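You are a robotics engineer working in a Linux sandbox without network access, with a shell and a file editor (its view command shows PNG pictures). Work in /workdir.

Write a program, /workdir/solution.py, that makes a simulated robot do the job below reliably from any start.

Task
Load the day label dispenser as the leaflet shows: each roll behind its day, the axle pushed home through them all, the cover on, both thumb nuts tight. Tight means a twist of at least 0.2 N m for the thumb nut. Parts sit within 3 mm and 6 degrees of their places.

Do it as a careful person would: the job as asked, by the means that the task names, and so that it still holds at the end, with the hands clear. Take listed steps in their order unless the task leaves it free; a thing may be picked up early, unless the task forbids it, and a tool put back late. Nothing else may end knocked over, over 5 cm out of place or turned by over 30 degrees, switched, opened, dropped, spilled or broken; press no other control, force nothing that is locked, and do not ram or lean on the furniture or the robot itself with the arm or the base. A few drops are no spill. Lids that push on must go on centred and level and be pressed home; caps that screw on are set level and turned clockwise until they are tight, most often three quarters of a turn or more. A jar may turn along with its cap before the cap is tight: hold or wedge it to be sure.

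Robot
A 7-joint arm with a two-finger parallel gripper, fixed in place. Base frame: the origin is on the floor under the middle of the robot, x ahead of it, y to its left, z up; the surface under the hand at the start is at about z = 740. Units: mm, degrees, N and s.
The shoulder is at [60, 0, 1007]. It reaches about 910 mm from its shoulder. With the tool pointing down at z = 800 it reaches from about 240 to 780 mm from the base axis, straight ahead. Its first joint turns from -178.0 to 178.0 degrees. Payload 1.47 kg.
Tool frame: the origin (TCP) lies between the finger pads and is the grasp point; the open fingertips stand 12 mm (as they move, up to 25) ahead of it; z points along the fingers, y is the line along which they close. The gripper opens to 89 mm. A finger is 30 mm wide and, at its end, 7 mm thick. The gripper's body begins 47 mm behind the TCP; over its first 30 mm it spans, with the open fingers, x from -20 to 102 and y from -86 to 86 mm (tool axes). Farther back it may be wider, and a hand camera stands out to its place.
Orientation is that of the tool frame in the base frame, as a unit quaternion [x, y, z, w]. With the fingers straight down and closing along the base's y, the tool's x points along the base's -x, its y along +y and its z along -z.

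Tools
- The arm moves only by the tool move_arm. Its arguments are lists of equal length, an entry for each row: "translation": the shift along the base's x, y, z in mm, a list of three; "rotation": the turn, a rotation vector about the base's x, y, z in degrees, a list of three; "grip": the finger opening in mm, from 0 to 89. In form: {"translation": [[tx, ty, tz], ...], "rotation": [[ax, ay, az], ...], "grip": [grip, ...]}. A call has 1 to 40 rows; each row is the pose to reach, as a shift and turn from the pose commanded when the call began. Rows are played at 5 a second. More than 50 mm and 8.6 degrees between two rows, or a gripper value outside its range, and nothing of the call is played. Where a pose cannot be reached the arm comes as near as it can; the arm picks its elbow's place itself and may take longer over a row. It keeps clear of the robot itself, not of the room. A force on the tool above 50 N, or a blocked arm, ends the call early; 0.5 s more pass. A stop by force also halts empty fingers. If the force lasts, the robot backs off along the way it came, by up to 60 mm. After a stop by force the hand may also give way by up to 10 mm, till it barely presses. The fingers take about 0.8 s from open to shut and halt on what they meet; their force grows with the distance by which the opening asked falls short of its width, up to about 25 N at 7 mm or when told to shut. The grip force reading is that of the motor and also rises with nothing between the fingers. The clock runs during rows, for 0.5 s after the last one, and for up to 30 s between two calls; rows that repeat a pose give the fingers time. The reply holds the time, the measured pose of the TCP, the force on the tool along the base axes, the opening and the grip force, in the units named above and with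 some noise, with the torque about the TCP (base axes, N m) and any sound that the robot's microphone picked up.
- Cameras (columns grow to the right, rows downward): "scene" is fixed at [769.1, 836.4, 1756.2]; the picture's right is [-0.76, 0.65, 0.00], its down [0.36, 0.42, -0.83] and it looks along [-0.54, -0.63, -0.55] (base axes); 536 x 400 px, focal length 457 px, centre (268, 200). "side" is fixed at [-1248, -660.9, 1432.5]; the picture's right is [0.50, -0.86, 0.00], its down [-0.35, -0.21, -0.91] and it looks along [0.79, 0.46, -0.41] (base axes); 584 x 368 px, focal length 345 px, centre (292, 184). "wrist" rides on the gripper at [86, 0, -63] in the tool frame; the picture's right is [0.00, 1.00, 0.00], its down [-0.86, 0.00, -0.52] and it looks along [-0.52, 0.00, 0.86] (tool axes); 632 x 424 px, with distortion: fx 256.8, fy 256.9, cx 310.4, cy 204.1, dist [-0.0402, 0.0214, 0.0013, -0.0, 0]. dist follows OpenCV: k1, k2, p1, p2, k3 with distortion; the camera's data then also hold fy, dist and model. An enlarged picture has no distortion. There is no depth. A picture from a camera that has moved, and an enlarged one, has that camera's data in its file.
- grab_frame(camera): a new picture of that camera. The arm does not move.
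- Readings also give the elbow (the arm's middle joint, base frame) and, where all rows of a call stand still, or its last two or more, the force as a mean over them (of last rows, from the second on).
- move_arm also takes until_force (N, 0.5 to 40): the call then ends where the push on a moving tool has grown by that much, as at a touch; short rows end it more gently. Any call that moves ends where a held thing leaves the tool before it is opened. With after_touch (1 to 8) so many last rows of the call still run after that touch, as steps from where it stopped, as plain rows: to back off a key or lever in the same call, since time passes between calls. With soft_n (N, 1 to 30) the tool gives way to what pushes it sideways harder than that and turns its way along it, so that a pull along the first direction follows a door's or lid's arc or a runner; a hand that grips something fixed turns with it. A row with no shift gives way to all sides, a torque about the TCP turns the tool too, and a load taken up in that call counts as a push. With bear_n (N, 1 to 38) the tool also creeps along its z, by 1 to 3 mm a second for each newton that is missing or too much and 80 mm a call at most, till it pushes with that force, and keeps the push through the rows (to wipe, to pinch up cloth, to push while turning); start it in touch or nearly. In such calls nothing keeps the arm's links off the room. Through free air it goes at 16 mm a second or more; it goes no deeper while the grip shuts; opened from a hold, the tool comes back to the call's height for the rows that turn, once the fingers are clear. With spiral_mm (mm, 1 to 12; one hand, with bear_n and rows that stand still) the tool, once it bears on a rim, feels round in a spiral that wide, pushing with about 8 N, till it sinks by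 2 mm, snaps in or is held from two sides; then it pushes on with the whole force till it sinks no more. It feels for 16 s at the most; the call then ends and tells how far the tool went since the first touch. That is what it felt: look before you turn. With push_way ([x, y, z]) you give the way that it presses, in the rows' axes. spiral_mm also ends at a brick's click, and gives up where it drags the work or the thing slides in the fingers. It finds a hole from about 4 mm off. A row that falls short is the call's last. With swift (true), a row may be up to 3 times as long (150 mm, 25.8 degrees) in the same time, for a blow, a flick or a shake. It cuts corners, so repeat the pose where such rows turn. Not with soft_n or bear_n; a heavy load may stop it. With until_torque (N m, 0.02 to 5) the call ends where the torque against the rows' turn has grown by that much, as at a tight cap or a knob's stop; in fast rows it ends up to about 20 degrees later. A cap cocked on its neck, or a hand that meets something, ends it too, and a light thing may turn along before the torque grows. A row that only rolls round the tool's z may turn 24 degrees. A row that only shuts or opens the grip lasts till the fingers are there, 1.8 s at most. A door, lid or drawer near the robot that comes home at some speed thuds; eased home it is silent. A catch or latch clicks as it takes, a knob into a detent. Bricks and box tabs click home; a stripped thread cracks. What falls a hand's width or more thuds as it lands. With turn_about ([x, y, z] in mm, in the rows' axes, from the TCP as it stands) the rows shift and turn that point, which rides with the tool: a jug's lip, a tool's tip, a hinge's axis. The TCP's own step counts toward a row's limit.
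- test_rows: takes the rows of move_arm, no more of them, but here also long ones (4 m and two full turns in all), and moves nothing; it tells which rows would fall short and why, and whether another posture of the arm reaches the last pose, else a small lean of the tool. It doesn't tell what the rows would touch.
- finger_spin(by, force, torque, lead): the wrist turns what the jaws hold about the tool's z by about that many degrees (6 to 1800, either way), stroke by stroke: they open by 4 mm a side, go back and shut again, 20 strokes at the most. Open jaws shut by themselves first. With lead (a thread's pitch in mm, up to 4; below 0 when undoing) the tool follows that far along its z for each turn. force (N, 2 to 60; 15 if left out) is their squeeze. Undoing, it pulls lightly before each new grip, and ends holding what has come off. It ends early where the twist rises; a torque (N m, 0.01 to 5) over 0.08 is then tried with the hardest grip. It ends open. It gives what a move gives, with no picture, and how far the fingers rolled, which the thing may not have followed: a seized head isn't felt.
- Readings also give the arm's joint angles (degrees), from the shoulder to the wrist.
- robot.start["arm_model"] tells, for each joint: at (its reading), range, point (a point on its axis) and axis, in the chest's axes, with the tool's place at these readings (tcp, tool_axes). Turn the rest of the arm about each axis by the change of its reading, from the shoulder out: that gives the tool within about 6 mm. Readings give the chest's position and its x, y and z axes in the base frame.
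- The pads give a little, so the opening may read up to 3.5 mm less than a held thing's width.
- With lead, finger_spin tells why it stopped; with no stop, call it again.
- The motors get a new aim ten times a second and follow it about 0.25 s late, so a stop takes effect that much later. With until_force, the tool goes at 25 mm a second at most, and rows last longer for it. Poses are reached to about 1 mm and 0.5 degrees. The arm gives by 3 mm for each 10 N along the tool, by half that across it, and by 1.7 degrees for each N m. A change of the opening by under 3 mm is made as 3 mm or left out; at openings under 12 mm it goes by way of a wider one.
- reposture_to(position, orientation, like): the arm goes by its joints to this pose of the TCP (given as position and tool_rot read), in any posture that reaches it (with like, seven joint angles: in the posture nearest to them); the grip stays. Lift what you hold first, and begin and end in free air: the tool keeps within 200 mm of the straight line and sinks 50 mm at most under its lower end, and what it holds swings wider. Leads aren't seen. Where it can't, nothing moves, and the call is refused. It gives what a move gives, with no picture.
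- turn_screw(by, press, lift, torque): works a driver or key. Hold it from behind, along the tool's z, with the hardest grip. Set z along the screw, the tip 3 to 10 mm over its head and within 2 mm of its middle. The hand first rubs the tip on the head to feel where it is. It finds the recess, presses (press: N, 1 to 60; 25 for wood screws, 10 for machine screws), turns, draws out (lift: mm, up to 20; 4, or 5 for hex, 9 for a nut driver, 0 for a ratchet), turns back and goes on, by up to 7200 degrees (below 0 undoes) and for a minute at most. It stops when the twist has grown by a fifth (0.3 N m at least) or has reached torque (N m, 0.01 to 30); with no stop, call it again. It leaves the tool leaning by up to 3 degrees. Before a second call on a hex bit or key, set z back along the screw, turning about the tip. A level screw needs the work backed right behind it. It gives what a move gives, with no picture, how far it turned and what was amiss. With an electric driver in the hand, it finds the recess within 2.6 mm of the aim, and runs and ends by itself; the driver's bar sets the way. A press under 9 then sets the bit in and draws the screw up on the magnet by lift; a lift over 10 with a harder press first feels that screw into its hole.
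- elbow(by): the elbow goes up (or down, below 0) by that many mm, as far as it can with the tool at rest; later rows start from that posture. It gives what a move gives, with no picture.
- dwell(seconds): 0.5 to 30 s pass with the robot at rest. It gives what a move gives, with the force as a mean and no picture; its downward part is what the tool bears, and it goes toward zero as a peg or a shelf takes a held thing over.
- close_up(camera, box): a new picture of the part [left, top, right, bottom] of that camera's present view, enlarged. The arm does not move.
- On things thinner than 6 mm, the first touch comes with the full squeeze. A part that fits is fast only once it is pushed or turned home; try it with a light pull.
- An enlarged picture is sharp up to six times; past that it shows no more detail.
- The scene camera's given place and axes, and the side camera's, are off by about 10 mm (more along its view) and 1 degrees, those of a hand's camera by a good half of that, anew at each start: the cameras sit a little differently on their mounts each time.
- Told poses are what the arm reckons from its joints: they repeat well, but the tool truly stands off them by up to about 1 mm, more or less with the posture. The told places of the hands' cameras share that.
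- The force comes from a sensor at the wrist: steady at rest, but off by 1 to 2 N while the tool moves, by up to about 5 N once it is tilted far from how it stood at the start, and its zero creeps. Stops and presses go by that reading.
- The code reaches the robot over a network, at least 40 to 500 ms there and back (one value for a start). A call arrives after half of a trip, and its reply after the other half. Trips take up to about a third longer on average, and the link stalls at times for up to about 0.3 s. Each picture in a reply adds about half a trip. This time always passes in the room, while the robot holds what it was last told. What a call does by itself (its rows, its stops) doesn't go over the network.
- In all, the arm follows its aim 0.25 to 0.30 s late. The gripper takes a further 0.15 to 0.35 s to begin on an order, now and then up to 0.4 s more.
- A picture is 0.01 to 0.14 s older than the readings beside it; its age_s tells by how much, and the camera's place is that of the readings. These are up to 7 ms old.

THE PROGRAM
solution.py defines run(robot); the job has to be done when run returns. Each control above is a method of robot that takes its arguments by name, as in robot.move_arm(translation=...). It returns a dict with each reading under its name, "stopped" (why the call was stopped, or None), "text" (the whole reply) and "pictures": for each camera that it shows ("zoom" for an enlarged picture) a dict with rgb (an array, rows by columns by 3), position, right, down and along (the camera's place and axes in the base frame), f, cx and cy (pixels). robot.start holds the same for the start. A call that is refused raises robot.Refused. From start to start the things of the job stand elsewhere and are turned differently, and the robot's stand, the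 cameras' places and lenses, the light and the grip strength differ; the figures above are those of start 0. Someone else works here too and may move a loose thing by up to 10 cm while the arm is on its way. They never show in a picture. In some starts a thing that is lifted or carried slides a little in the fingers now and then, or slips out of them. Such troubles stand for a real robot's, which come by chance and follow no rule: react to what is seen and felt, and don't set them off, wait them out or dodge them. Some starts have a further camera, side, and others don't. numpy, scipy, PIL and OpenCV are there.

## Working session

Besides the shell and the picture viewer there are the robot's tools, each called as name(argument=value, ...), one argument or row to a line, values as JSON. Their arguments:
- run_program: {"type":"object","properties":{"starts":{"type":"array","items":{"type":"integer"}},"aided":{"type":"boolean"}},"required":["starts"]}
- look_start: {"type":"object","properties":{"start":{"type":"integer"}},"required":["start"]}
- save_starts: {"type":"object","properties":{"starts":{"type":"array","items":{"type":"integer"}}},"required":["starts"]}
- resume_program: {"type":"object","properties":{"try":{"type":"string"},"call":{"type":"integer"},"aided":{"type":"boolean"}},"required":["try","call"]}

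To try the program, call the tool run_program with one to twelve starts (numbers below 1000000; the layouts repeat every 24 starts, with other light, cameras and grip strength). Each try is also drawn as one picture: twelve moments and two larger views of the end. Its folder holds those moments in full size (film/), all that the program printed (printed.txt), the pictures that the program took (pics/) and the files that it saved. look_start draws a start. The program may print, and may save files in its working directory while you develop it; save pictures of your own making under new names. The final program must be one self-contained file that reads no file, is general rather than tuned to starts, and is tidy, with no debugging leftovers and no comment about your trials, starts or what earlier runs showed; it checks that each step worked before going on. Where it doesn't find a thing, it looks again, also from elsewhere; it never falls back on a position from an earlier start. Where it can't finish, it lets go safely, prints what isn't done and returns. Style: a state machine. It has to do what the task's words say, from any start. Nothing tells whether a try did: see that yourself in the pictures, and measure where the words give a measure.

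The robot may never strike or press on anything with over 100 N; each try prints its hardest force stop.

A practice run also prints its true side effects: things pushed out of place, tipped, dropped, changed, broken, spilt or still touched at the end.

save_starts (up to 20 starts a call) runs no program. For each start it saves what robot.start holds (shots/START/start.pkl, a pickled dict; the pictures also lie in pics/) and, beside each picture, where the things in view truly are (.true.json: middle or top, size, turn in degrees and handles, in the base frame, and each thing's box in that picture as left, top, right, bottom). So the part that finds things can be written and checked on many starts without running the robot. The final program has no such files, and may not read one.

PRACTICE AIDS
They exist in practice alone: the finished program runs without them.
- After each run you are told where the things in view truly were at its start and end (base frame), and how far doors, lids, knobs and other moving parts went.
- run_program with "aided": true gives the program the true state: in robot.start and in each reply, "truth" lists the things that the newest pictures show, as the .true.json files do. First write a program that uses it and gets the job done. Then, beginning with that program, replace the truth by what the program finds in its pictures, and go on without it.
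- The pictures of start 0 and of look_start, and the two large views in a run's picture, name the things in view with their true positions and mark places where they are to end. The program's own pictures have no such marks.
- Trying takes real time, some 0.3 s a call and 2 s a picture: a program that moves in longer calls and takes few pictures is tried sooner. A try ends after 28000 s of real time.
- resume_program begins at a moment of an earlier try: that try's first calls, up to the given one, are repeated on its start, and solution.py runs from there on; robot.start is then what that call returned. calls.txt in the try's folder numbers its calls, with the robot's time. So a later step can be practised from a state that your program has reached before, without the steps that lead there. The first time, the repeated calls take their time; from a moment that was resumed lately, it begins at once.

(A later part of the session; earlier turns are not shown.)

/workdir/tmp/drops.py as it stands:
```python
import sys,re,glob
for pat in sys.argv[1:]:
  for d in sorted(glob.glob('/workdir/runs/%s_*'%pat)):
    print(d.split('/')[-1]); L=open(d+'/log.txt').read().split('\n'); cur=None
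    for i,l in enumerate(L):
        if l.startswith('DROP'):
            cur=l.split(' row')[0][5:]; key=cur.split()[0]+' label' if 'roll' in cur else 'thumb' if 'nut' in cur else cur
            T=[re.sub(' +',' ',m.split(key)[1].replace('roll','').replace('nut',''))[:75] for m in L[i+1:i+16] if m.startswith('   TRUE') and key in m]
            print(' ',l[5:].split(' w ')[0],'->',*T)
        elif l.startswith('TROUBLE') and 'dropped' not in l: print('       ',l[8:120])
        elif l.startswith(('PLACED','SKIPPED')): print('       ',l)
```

```bash
cd /workdir && python3 tmp/drops.py 042 | grep -v "PLACED.*roll 0"; grep -h "Traceback\|Error\|END" runs/042_start*/log.txt | cut -c1-200; grep -h EXAMINE runs/042_start*/log.txt | cut -c1-170
```

```text
042_start10
  axle row 6 of 10 [-268.   20.  140.] ->  rod [-189.3 113.5 11.6] yaw -143.1 tilt 138 [729.0, 775.0] pitch 3.3 
  axle row 5 of 13 [-274.   48.  140.] ->  rod [-223.3 88.6 11.6] yaw -158.1 tilt 36 [729.0, 775.0] pitch 3.4 
  axle row 3 of 9 [-315.   40.  140.] ->  rod [-238.3 80.6 11.6] yaw -162.1 tilt 162 [731.0, 774.0] pitch 3.4 
        take axle the axle is no longer where it was
        PLACED axle 1
  cover row 2 of 6 [-46. -68. 140.] ->  [ 3.3 -89.8 14.6] yaw 178.9 tilt 0 [752.0, 758.0] 
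  cover row 1 of 6 [-42. -89. 140.] ->  [ -3.7 -87.8 14.6] yaw 179.9 tilt 0 [752.0, 758.0] 
  cover row 1 of 6 [-48. -88. 140.] ->  [ -4.7 -92.8 14.6] yaw 179.9 tilt 0 [752.0, 758.0] 
        PLACED cover 0
  MON nut row 9 of 13 [ 41.   3. 140.] ->  [17.5 7.1 91.6] yaw -164.1 tilt 0 [824.0, 840.0]   [-291.3 103.7 7.6] yaw -154.1 tilt 0 [740.0, 756.0] 
  MON nut row 7 of 14 [-79.   7. 165.] ->  [17.5 7.1 91.6] yaw -164.1 tilt 0 [824.0, 840.0]   [-101.4 22.4 91.6] yaw -140.1 tilt 0 [824.0, 840.0] 
        take MON nut the MON nut is no longer where it was
        search SUN nut the SUN nut was not found
        search SUN nut the SUN nut was not found
        search SUN nut the SUN nut was not found
        take SUN nut the SUN nut is no longer where it was
  SUN nut row 1 of 4 [-109.   11.  156.] ->  [116.5 -0. 97.6] yaw -125.1 tilt 0 [830.0, 846.0]   [-98.4 21.4 91.6] yaw -147.1 tilt 0 [824.0, 840.0] 
  SUN nut row 1 of 4 [-107.   10.  156.] ->  [116.5 -0. 97.6] yaw -125.1 tilt 0 [830.0, 846.0]   [-95.5 2.4 91.6] yaw -143.1 tilt 0 [824.0, 840.0] 
042_start16
  axle row 11 of 27 [-122.   88.  140.] ->  rod [ 2.4 129.6 14.3] yaw 149.1 tilt 21 [737.0, 774.0] pitch 1.9 
  axle row 4 of 12 [-137.   97.  140.] ->  rod [-62.5 71.5 7.3] yaw 177.1 tilt 114 [730.0, 766.0] pitch 1.5 
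        take axle the axle has left the fingers
  axle row 2 of 9 [-180.   58.  140.] ->  rod [-65.4 84.2 7.3] yaw 174.1 tilt 142 [730.0, 767.0] pitch 1.4 
        PLACED axle 0
  cover row 4 of 6 [-45.  -0. 140.] ->  [ 14.1 -95.2 14.3] yaw -175.9 tilt 180 [752.0, 758.0] 
  cover row 4 of 6 [-45.   0. 140.] ->  [ 13.4 -108.7 15.3] yaw 151.1 tilt 9 [744.0, 768.0] 
  cover row 6 of 10 [-41. -26. 140.] ->  [ 12.7 -88.2 14.3] yaw -172.9 tilt 0 [752.0, 758.0] 
        PLACED cover 0
  MON nut row 10 of 13 [ 81.  -0. 140.] ->  [47.2 3.1 91.3] yaw 171.1 tilt 0 [824.0, 840.0]   [-298.8 117.8 7.3] yaw -146.9 tilt 0 [740.0, 756.0] 
  MON nut row 16 of 18 [117.  -0. 165.] ->  [47.2 3.1 91.3] yaw 171.1 tilt 0 [824.0, 840.0]   [-1339.7 1851.3 -726.7] yaw 67.1 tilt 90 [-4.0, 31.0] 
        fit_nut MON nut the MON nut did not go down into its place
        fit_nut MON nut the MON nut did not go down into its place
        take MON nut the MON nut is no longer where it was
        search SUN nut the SUN nut was not found
        search SUN nut the SUN nut was not found
        search SUN nut the SUN nut was not found
        search SUN nut the SUN nut was not found
        search SUN nut the SUN nut was not found
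        SKIPPED SUN nut
042_start20
  axle row 7 of 15 [-167.   56.  140.] ->  rod [-89.8 114.5 10.1] yaw -137.1 tilt 9 [732.0, 768.0] pitch 2.4 
  axle row 3 of 11 [-173.   57.  140.] ->  rod [-177.6 220.6 8.1] yaw -161.1 tilt 170 [732.0, 764.0] pitch 1.5 
        take axle the fingers met something beside the axle
        take axle the fingers met something beside the axle
042_start3
  axle row 6 of 10 [-281.   48.  140.] ->  rod [-198.3 34.9 20.8] yaw -175.1 tilt 168 [742.0, 781.0] pitch 2.9 
        take axle the axle is no longer where it was
        take axle the fingers did not close on the axle
        take axle the fingers did not close on the axle
        take axle the axle is no longer where it was
        take axle the axle cannot be reached where it lies
        SKIPPED axle
  cover row 2 of 6 [  3. -57. 140.] ->  [ 65.9 -73.2 13.8] yaw -172.1 tilt 4 [743.0, 766.0] 
  cover row 4 of 6 [-72.  -0. 140.] ->  [ 26.3 -80.2 14.8] yaw 172.9 tilt 180 [752.0, 758.0] 
  cover row 3 of 6 [ 50. -29. 140.] ->  [ 27.7 -74.5 14.8] yaw 178.9 tilt 180 [752.0, 758.0] 
        PLACED cover 0
  MON nut row 9 of 11 [117.   0. 140.] ->  [64.7 7.4 91.8] yaw 179.9 tilt 0 [824.0, 840.0]   [-246.9 120.6 7.8] yaw -177.1 tilt 0 [740.0, 756.0] 
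        take MON nut the fingers did not close on the MON nut
  MON nut row 7 of 12 [  6.  34. 140.] ->  [64.7 7.4 91.8] yaw 179.9 tilt 0 [824.0, 840.0]   [-26.3 103.1 10.8] yaw 139.9 tilt 180 [743.0, 759.0] 
        survey SUN nut the arm was stopped on its way: out of reach
        survey SUN nut the arm was stopped on its way: out of reach
        survey SUN nut the arm was stopped on its way: out of reach
        survey SUN nut the arm was stopped on its way: out of reach
        survey SUN nut the arm was stopped on its way: out of reach
        SKIPPED SUN nut
        finish None the arm was stopped on its way: out of reach
        locate None the arm was stopped on its way: out of reach
        locate None the arm was stopped on its way: out of reach
        locate None the arm was stopped on its way: out of reach
        locate None the arm was stopped on its way: out of reach
        SKIPPED None
042_start5
  axle row 1 of 16 [ 46. 169. 140.] ->  rod [ 47.4 248.4 8.1] yaw -122.0 tilt 120 [730.0, 767.0] pitch 1.5 
  axle row 11 of 15 [-266.   14.  140.] ->  rod [-173.3 110. 12.1] yaw -145.0 tilt 76 [731.0, 772.0] pitch 3.2 
  axle row 10 of 13 [-302.    8.  140.] ->  rod [-194.5 78.9 120.1] yaw -154.0 tilt 71 [846.0, 874.0] pitch 0.0 
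        fit_axle axle the arm was stopped on its way: out of reach
        fit_axle axle the arm was stopped on its way: out of reach
        fit_axle axle the arm was stopped on its way: out of reach
        fit_axle axle the arm was stopped on its way: out of reach
        fit_axle axle the arm was stopped on its way: out of reach
        fit_axle axle the arm was stopped on its way: out of reach
        fit_axle axle the arm was stopped on its way: out of reach
        fit_axle axle the arm was stopped on its way: out of reach
        fit_axle axle the arm was stopped on its way: out of reach
042_start7
  axle row 23 of 27 [-298.    6.  140.] ->  rod [-218.5 -13.4 12.5] yaw 161.8 tilt 51 [729.0, 776.0] pitch 3.6 
        search axle the axle was not found
        search axle the axle was not found
        survey axle the arm was stopped on its way: out of reach
        survey axle the arm was stopped on its way: out of reach
        survey axle the arm was stopped on its way: out of reach
        SKIPPED axle
        survey cover the arm was stopped on its way: out of reach
        survey cover the arm was stopped on its way: out of reach
        survey cover the arm was stopped on its way: out of reach
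        survey cover the arm was stopped on its way: out of reach
        survey cover the arm was stopped on its way: out of reach
        SKIPPED cover
END done calls 1175 t 2380.4 []
END done calls 1133 t 2337.5 []
END done calls 393 t 917.5 ['axle', 'cover', 'MON nut', 'SUN nut']
END done calls 399 t 840.2 ['axle', 'cover', 'MON nut', 'SUN nut']
END choose calls 388 t 747.8 ['MON nut', 'SUN nut']
  EXAMINE [179, 181, 183] axle q 1.39 [-189.3  113.3   12.4] h 37 tilt 93 err [-0.1 -0.2  0.7] true yaw -143.1 tilt 138 0.6s
  EXAMINE [207, 209, 211] axle q 1.41 [-223.2   88.3   12.3] h 23 tilt 93 err [ 0.1 -0.3  0.7] true yaw -158.1 tilt 36 0.7s
  EXAMINE [285, 287, 289] axle q 0.44 [-223.2 -237.7    6.2] h -176 tilt 91 err [  15.2 -318.3   -5.5] true yaw -162.1 tilt 162 0.9s
  EXAMINE [314, 316, 318] axle q 1.46 [-238.6   81.2   12.7] h 18 tilt 93 err [-0.2  0.5  1.1] true yaw -162.1 tilt 162 0.6s
  EXAMINE [378, 380, 383] cover q 1.00 [  3.4 -89.5  16.5] h -1 tilt 0 err [0.  0.3 1.8] true yaw 178.9 tilt 0 2.0s
  EXAMINE [407, 409, 411] cover q 1.00 [ -2.9 -88.5  16.2] h -0 tilt 0 err [ 0.8 -0.6  1.5] true yaw 179.9 tilt 0 1.6s
  EXAMINE [438, 441, 443] cover q 0.99 [ -3.9 -93.4  16.3] h 0 tilt 0 err [ 0.7 -0.6  1.7] true yaw 179.9 tilt 0 1.8s
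  EXAMINE [489, 491, 493] MON nut q 1.00 [-290.6  103.6    7.7] h 92 tilt 3 err [ 0.7 -0.1  0.1] true yaw -154.1 tilt 0 1.6s
  EXAMINE [550, 552, 554] MON nut q 0.00 [-89.1   4.8   0. ] h -90 tilt 79 err [ 12.4 -17.6 -91.6] true yaw -140.1 tilt 0 1.6s
  EXAMINE [556, 558, 560] MON nut q 0.00 [60.2  7.9  0. ] h -175 tilt 79 err [ 42.7   0.7 -91.6] true yaw -164.1 tilt 0 1.7s
  EXAMINE [562, 564, 566] MON nut q 0.80 [18.3  4.1 90.9] h 88 tilt 42 err [ 0.8 -3.  -0.8] true yaw -164.1 tilt 0 1.4s
  EXAMINE [612, 614, 616] MON nut q 0.00 [-90.2   5.6   2. ] h -94 tilt 69 err [ 11.2 -16.8 -89.6] true yaw -140.1 tilt 0 1.7s
  EXAMINE [618, 620, 622] MON nut q 0.00 [60.   9.7  7. ] h -162 tilt 83 err [ 42.5   2.6 -84.6] true yaw -164.1 tilt 0 1.8s
  EXAMINE [624, 626, 628] MON nut q 1.00 [18.3  6.8 91.9] h -117 tilt 4 err [ 0.8 -0.4  0.3] true yaw -164.1 tilt 0 1.4s
  EXAMINE [698, 700, 703] SUN nut q 0.00 [-90.2   4.3   1. ] h -94 tilt 69 err [ 11.2 -18.1 -90.6] true yaw -140.1 tilt 0 1.6s
  EXAMINE [706, 708, 710] SUN nut q 0.87 [118.2  -1.  100.2] h 141 tilt 131 err [ 1.7 -0.9  2.6] true yaw -125.1 tilt 0 1.5s
  EXAMINE [712, 714, 717] SUN nut q 0.52 [-102.7   20.3   97.8] h 118 tilt 47 err [-1.2 -2.   6.2] true yaw -140.1 tilt 0 1.5s
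  EXAMINE [719, 721, 723] SUN nut q 0.25 [ 84.4 101.5   7.4] h -180 tilt 89 err [-32.1 101.5 -90.3] true yaw -125.1 tilt 0 1.8s
  EXAMINE [725, 727, 729] SUN nut q 0.25 [ 87.4 -20.6  63.5] h -150 tilt 66 err [-29.2 -20.6 -34.2] true yaw -125.1 tilt 0 1.6s
  EXAMINE [770, 772, 774] SUN nut q 0.00 [-81.8   1.4 -18.5] h -177 tilt 106 err [  19.6  -21.  -110.1] true yaw -140.1 tilt 0 1.6s
  EXAMINE [777, 779, 781] SUN nut q 0.29 [-132.6   -2.6   44.5] h 91 tilt 103 err [-31.2 -25.  -47.1] true yaw -140.1 tilt 0 1.4s
  EXAMINE [784, 786, 788] SUN nut q 0.74 [114.7   1.6  96.8] h -38 tilt 51 err [-1.8  1.7 -0.8] true yaw -125.1 tilt 0 1.3s
  EXAMINE [790, 792, 794] SUN nut q 0.00 [-112.1    6.3    8. ] h 180 tilt 90 err [-10.7 -16.  -83.6] true yaw -140.1 tilt 0 1.7s
  EXAMINE [796, 798, 800] SUN nut q 0.29 [ 87.3 -20.5  61.2] h -159 tilt 65 err [-29.3 -20.4 -36.5] true yaw -125.1 tilt 0 1.6s
  EXAMINE [848, 850, 853] SUN nut q 0.00 [-90.1  -0.6 -12. ] h 6 tilt 56 err [  11.3  -23.  -103.6] true yaw -140.1 tilt 0 1.4s
  EXAMINE [856, 859, 861] SUN nut q 0.21 [-98.6  32.   59.6] h -174 tilt 77 err [  2.8   9.6 -32. ] true yaw -140.1 tilt 0 1.5s
  EXAMINE [863, 865, 867] SUN nut q 0.47 [-132.7   -1.4   44.2] h 99 tilt 77 err [-31.3 -23.8 -47.4] true yaw -140.1 tilt 0 1.6s
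  EXAMINE [869, 871, 874] SUN nut q 0.00 [-132.7    4.8   -3.1] h 180 tilt 90 err [-31.2 -17.6 -94.7] true yaw -140.1 tilt 0 1.7s
  EXAMINE [876, 878, 880] SUN nut q 0.22 [204.4 387.    4.5] h -90 tilt 61 err [ 87.9 387.  -93.1] true yaw -125.1 tilt 0 1.9s
  EXAMINE [920, 922, 924] SUN nut q 0.00 [-90.8   9.4  -8. ] h 6 tilt 56 err [ 10.7 -13.  -99.6] true yaw -140.1 tilt 0 1.6s
  EXAMINE [927, 929, 932] SUN nut q 0.66 [116.1   2.9 100.3] h -80 tilt 118 err [-0.4  2.9  2.7] true yaw -125.1 tilt 0 1.3s
  EXAMINE [935, 937, 939] SUN nut q 0.65 [-97.7  22.7  92. ] h -159 tilt 62 err [3.7 0.3 0.3] true yaw -140.1 tilt 0 1.5s
  EXAMINE [990, 992, 994] SUN nut q 0.95 [-100.7   21.9   91.2] h 86 tilt 3 err [ 0.8 -0.5 -0.4] true yaw -140.1 tilt 0 1.3s
  EXAMINE [1047, 1049, 1051] SUN nut q 0.96 [116.8  -0.6  97.2] h 32 tilt 2 err [ 0.3 -0.6 -0.4] true yaw -125.1 tilt 0 1.3s
  EXAMINE [1053, 1055, 1057] SUN nut q 0.00 [-91.7  14.2  -5. ] h -87 tilt 63 err [  6.7  -7.2 -96.6] true yaw -147.1 tilt 0 1.6s
  EXAMINE [1060, 1062, 1064] SUN nut q 0.29 [-132.4   -2.6   44.4] h 91 tilt 103 err [-33.9 -24.  -47.2] true yaw -147.1 tilt 0 1.2s
  EXAMINE [1066, 1068, 1070] SUN nut q 0.12 [134.4   0.3  72. ] h 3 tilt 75 err [ 17.9   0.4 -25.6] true yaw -125.1 tilt 0 1.5s
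  EXAMINE [1073, 1075, 1077] SUN nut q 0.96 [-97.6  20.4  91.4] h 64 tilt 1 err [ 0.9 -1.  -0.3] true yaw -147.1 tilt 0 1.5s
  EXAMINE [1131, 1133, 1135] SUN nut q 0.97 [116.7  -0.9  97.1] h 43 tilt 5 err [ 0.2 -0.9 -0.5] true yaw -125.1 tilt 0 1.4s
  EXAMINE [1138, 1141, 1143] SUN nut q 0.00 [-91.5   8.5  -3.5] h 93 tilt 117 err [  3.9   6.2 -95.1] true yaw -143.1 tilt 0 1.4s
  EXAMINE [1146, 1148, 1150] SUN nut q 0.34 [-82.  -39.2  56. ] h 93 tilt 9 err [ 13.5 -41.5 -35.6] true yaw -143.1 tilt 0 1.5s
  EXAMINE [1152, 1154, 1157] SUN nut q 0.99 [-94.7   1.8  91.3] h 121 tilt 0 err [ 0.8 -0.5 -0.3] true yaw -143.1 tilt 0 1.5s
  EXAMINE [176, 179, 182] axle q 1.23 [  3.6 128.6  13.7] h -31 tilt 89 err [ 1.2 -1.  -0.5] true yaw 149.1 tilt 21 0.6s
  EXAMINE [206, 208, 210] axle q 1.50 [-61.1  70.7   7.6] h -3 tilt 91 err [ 1.4 -0.8  0.3] true yaw 177.1 tilt 114 0.6s
  EXAMINE [230, 232, 234] axle q 1.38 [-61.5  70.5   8.3] h -3 tilt 91 err [ 1.7 -1.7  1. ] true yaw 177.1 tilt 121 0.7s
  EXAMINE [257, 259, 262] axle q 1.30 [-64.3  82.5   8.4] h -6 tilt 91 err [ 1.1 -1.8  1.2] true yaw 174.1 tilt 142 0.6s
  EXAMINE [322, 324, 326] cover q 0.87 [ 16.  -96.5  16.4] h 4 tilt 1 err [ 1.9 -1.3  2.1] true yaw -175.9 tilt 180 1.5s
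  EXAMINE [386, 388, 390] cover q 0.79 [  14.9 -109.1   14.7] h -29 tilt 10 err [ 1.4 -0.4 -0.6] true yaw 151.1 tilt 9 1.7s
  EXAMINE [419, 421, 423] cover q 0.77 [ 13.9 -88.6  15.1] h 7 tilt 1 err [ 1.2 -0.4  0.9] true yaw -172.9 tilt 0 1.8s
  EXAMINE [476, 478, 480] MON nut q 0.99 [-298.   116.7    6.1] h 16 tilt 1 err [ 0.7 -1.1 -1.2] true yaw -146.9 tilt 0 1.4s
  EXAMINE [553, 555, 557] MON nut q 0.00 [ 90.7  27.7 -10. ] h 123 tilt 59 err [  43.5   24.6 -101.3] true yaw 171.1 tilt 0 1.7s
  EXAMINE [559, 561, 563] MON nut q 0.74 [46.7  5.1 90.4] h -46 tilt 45 err [-0.5  2.  -0.9] true yaw 171.1 tilt 0 1.5s
  EXAMINE [735, 737, 739] MON nut q 0.85 [51.3  1.4 92.1] h -22 tilt 2 err [ 0.6 -1.   0.8] true yaw 173.1 tilt 0 1.6s
  EXAMINE [808, 810, 812] SUN nut q 0.00 [-89.4   5.9   6. ] h -94 tilt 69 err [-205.2    4.8  -91.3] true yaw 169.1 tilt 0 1.6s
  EXAMINE [814, 817, 819] SUN nut q 0.61 [115.8   1.   97.8] h -47 tilt 36 err [ 0.  -0.1  0.6] true yaw 169.1 tilt 0 1.5s
  EXAMINE [821, 823, 825] SUN nut q 0.51 [ -31.1 -221.1   65.2] h 78 tilt 72 err [-146.9 -222.2  -32.1] true yaw 169.1 tilt 0 1.3s
  EXAMINE [827, 829, 831] SUN nut q 0.09 [127.5   0.3  80.9] h -67 tilt 19 err [ 11.7  -0.7 -16.3] true yaw 169.1 tilt 0 1.5s
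  EXAMINE [833, 835, 837] SUN nut q 0.17 [-493.5  362.5   69.1] h -101 tilt 82 err [-609.3  361.4  -28.2] true yaw 169.1 tilt 0 1.6s
  EXAMINE [880, 882, 884] SUN nut q 0.00 [-90.7   6.3   5. ] h -82 tilt 73 err [-206.5    5.2  -92.3] true yaw 169.1 tilt 0 1.5s
  EXAMINE [886, 888, 890] SUN nut q 0.98 [117.4   0.7  97.6] h 69 tilt 1 err [ 1.6 -0.4  0.3] true yaw 169.1 tilt 0 1.7s
  EXAMINE [892, 894, 896] SUN nut q 0.00 [-98.7  47.7   3. ] h 93 tilt 84 err [-214.4   46.6  -94.3] true yaw 169.1 tilt 0 1.8s
  EXAMINE [898, 900, 902] SUN nut q 0.43 [ -74.2 -204.3   43.7] h -104 tilt 101 err [-189.9 -205.4  -53.6] true yaw 169.1 tilt 0 1.5s
  EXAMINE [904, 906, 908] SUN nut q 0.12 [-366.4  418.8  -14. ] h -85 tilt 90 err [-482.2  417.8 -111.3] true yaw 169.1 tilt 0 1.4s
  EXAMINE [951, 954, 956] SUN nut q 0.00 [-90.9   5.1   6. ] h -90 tilt 79 err [-206.7    4.   -91.3] true yaw 169.1 tilt 0 1.6s
  EXAMINE [959, 961, 963] SUN nut q 0.17 [142.    6.7  68.4] h -9 tilt 36 err [ 26.2   5.6 -28.9] true yaw 169.1 tilt 0 1.6s
  EXAMINE [965, 967, 969] SUN nut q 0.00 [127.5  -0.7  81.4] h -68 tilt 19 err [ 11.7  -1.8 -15.9] true yaw 169.1 tilt 0 1.5s
  EXAMINE [972, 974, 976] SUN nut q 0.26 [-83.   48.6  59. ] h -102 tilt 50 err [-198.7   47.5  -38.3] true yaw 169.1 tilt 0 1.3s
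  EXAMINE [978, 980, 982] SUN nut q 0.59 [-182.7 -192.7   78.8] h -97 tilt 85 err [-298.5 -193.8  -18.4] true yaw 169.1 tilt 0 1.2s
  EXAMINE [1026, 1028, 1030] SUN nut q 0.00 [-75.4  22.6 -29. ] h 180 tilt 90 err [-191.2   21.5 -126.3] true yaw 169.1 tilt 0 1.9s
  EXAMINE [1032, 1034, 1036] SUN nut q 0.74 [117.6   2.9  95.8] h -95 tilt 38 err [ 1.8  1.8 -1.5] true yaw 169.1 tilt 0 1.2s
  EXAMINE [1039, 1042, 1044] SUN nut q 0.39 [ -86.4 -200.9   70.1] h 157 tilt 79 err [-202.1 -202.   -27.2] true yaw 169.1 tilt 0 1.5s
  EXAMINE [1046, 1048, 1050] SUN nut q 0.16 [157.6   6.4  56.7] h -177 tilt 50 err [ 41.8   5.3 -40.5] true yaw 169.1 tilt 0 1.3s
  EXAMINE [1053, 1055, 1057] SUN nut q 0.02 [139.3  -0.5  71. ] h -47 tilt 57 err [ 23.5  -1.6 -26.3] true yaw 169.1 tilt 0 1.4s
  EXAMINE [1098, 1100, 1103] SUN nut q 0.00 [-83.1  10.5  -4.6] h 168 tilt 94 err [-198.9    9.4 -101.9] true yaw 169.1 tilt 0 1.5s
  EXAMINE [1106, 1108, 1110] SUN nut q 0.14 [90.9 28.6 50.9] h -19 tilt 46 err [-24.9  27.5 -46.4] true yaw 169.1 tilt 0 1.6s
  EXAMINE [1112, 1114, 1116] SUN nut q 0.09 [ 77.6 100.6   1.7] h 121 tilt 77 err [-38.2  99.5 -95.6] true yaw 169.1 tilt 0 1.5s
  EXAMINE [1119, 1121, 1123] SUN nut q 0.13 [ 84.1 -25.   55.2] h 53 tilt 74 err [-31.6 -26.1 -42.1] true yaw 169.1 tilt 0 1.4s
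  EXAMINE [1126, 1128, 1130] SUN nut q 0.11 [201.1 -36.4   6.7] h -19 tilt 17 err [ 85.3 -37.5 -90.6] true yaw 169.1 tilt 0 1.6s
  EXAMINE [171, 173, 175] axle q 1.54 [-90.6 116.1   9.4] h 43 tilt 92 err [-0.9  1.7 -0.8] true yaw -137.1 tilt 9 0.7s
  EXAMINE [220, 223, 225] axle q 1.50 [-178.5  222.1    8. ] h 19 tilt 91 err [-0.8  1.6 -0.1] true yaw -161.1 tilt 170 0.6s
  EXAMINE [265, 267, 269] axle q 1.47 [-178.5  222.4    7. ] h 19 tilt 92 err [-0.9  1.8 -1.1] true yaw -161.1 tilt 170 0.7s
  EXAMINE [295, 297, 299] axle q 1.45 [-178.5  222.4    7.3] h 19 tilt 92 err [-0.9  1.9 -0.8] true yaw -161.1 tilt 170 0.6s
  EXAMINE [197, 200, 202] axle q 0.65 [-44.9  95.7   9.9] h -1 tilt 90 err [153.4  60.8 -10.8] true yaw -175.1 tilt 168 0.6s
  EXAMINE [275, 277, 279] axle q 0.66 [-45.   93.2  11. ] h -2 tilt 90 err [153.3  58.3  -9.8] true yaw -175.1 tilt 168 0.6s
  EXAMINE [345, 347, 349] axle q 0.71 [-45.   99.8  10.9] h 1 tilt 90 err [153.3  65.   -9.8] true yaw -175.1 tilt 168 0.7s
  EXAMINE [426, 428, 430] axle q 0.63 [-45.1  98.8  10.7] h 1 tilt 91 err [153.2  63.9 -10.1] true yaw -175.1 tilt 168 0.6s
  EXAMINE [450, 452, 454] axle q 0.35 [-270.1 -241.4   14. ] h -179 tilt 92 err [ -71.8 -276.3   -6.7] true yaw -175.1 tilt 168 0.7s
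  EXAMINE [481, 483, 485] cover q 0.99 [ 65.9 -73.2  15.7] h 8 tilt 4 err [-0.   0.   1.9] true yaw -172.1 tilt 4 1.8s
  EXAMINE [509, 511, 513] cover q 0.97 [ 26.9 -80.9  16.2] h -7 tilt 0 err [ 0.7 -0.8  1.4] true yaw 172.9 tilt 180 1.8s
  EXAMINE [535, 537, 539] cover q 0.97 [ 28.7 -74.4  15.7] h -1 tilt 0 err [1.  0.1 0.9] true yaw 178.9 tilt 180 1.8s
  EXAMINE [610, 612, 614] MON nut q 0.99 [-246.1  120.     7.5] h -40 tilt 2 err [ 0.8 -0.6 -0.2] true yaw -177.1 tilt 0 1.8s
  EXAMINE [642, 644, 646] MON nut q 0.99 [-164.7  158.4    7.2] h 83 tilt 2 err [ 0.8 -0.9 -0.5] true yaw -177.1 tilt 0 1.7s
  EXAMINE [677, 679, 681] MON nut q 0.98 [-25.9 102.8  12.1] h -158 tilt 178 err [ 0.4 -0.2  1.3] true yaw 139.9 tilt 180 1.8s
  EXAMINE [177, 179, 181] axle q 1.54 [ 48.1 247.2   7.5] h 58 tilt 92 err [ 0.7 -1.3 -0.6] true yaw -122.0 tilt 120 0.6s
  EXAMINE [211, 213, 215] axle q 1.40 [-173.   109.2   11.8] h 35 tilt 93 err [ 0.3 -0.7 -0.3] true yaw -145.0 tilt 76 0.7s
  EXAMINE [226, 228, 230] axle q 0.00 [ 2.8 15.6  8.2] h -180 tilt 91 err [221.3  29.   -4.3] true yaw 161.8 tilt 51 0.3s
  EXAMINE [232, 235, 238] axle q 0.39 [-209.7   18.4   10.5] h -0 tilt 91 err [ 8.8 31.8 -2. ] true yaw 161.8 tilt 51 0.8s
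  EXAMINE [240, 242, 244] axle q 0.43 [45.7 99.3  1.8] h -0 tilt 92 err [264.1 112.7 -10.8] true yaw 161.8 tilt 51 0.6s
  EXAMINE [247, 249, 251] axle q 0.27 [116.2  25.   19.8] h 2 tilt 91 err [334.7  38.4   7.3] true yaw 161.8 tilt 51 0.2s
  EXAMINE [253, 255, 257] axle q 0.25 [-135.7  387.    26.3] h 0 tilt 90 err [ 82.7 400.4  13.8] true yaw 161.8 tilt 51 0.7s
  EXAMINE [323, 325, 327] axle q 0.04 [ 9.2 18.1 23.4] h -180 tilt 91 err [227.7  31.5  10.8] true yaw 161.8 tilt 51 0.4s
  EXAMINE [329, 332, 334] axle q 0.28 [-61.5  17.8  20.1] h -178 tilt 91 err [157.   31.2   7.6] true yaw 161.8 tilt 51 0.2s
  EXAMINE [337, 339, 341] axle q 0.32 [-45.8  98.5   1.5] h -180 tilt 92 err [172.7 111.8 -11.1] true yaw 161.8 tilt 51 0.7s
  EXAMINE [344, 346, 348] axle q 0.61 [-211.4   21.2   18.9] h -1 tilt 90 err [ 7.1 34.5  6.4] true yaw 161.8 tilt 51 0.7s
```

```bash
cd /workdir && wc -l src/*.py && cat mk.sh && ls runs | tail -20
```

```text
   310 src/a_base.py
   258 src/b_view.py
    67 src/c_room.py
   318 src/d_parts.py
   130 src/d_spot.py
   137 src/dev.py
   176 src/e_grips.py
   675 src/e_job.py
     9 src/f_run.py
     6 src/h.py
    25 src/m.py
    40 src/md.py
    21 src/x1.py
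     7 src/x10.py
    59 src/x2.py
    40 src/x3.py
    19 src/x4.py
    45 src/x5.py
     8 src/x6.py
    34 src/x7.py
    18 src/x8.py
    32 src/x9.py
  2434 total
#!/bin/bash
cd /workdir/src; cat a_base.py b_view.py c_room.py d_*.py e_*.py f_run.py 2>/dev/null > ../solution.py
for f in "$@"; do cat $f.py >> ../solution.py; done
python3 -m py_compile ../solution.py
python3 /workdir/tmp/names.py
036_start62
036_start63
036_start69
037_start51
037_start55
037_start67
039_start55
040_start1
040_start14
040_start2
041_start12
041_start20
041_start3
041_start7
042_start10
042_start16
042_start20
042_start3
042_start5
042_start7
```

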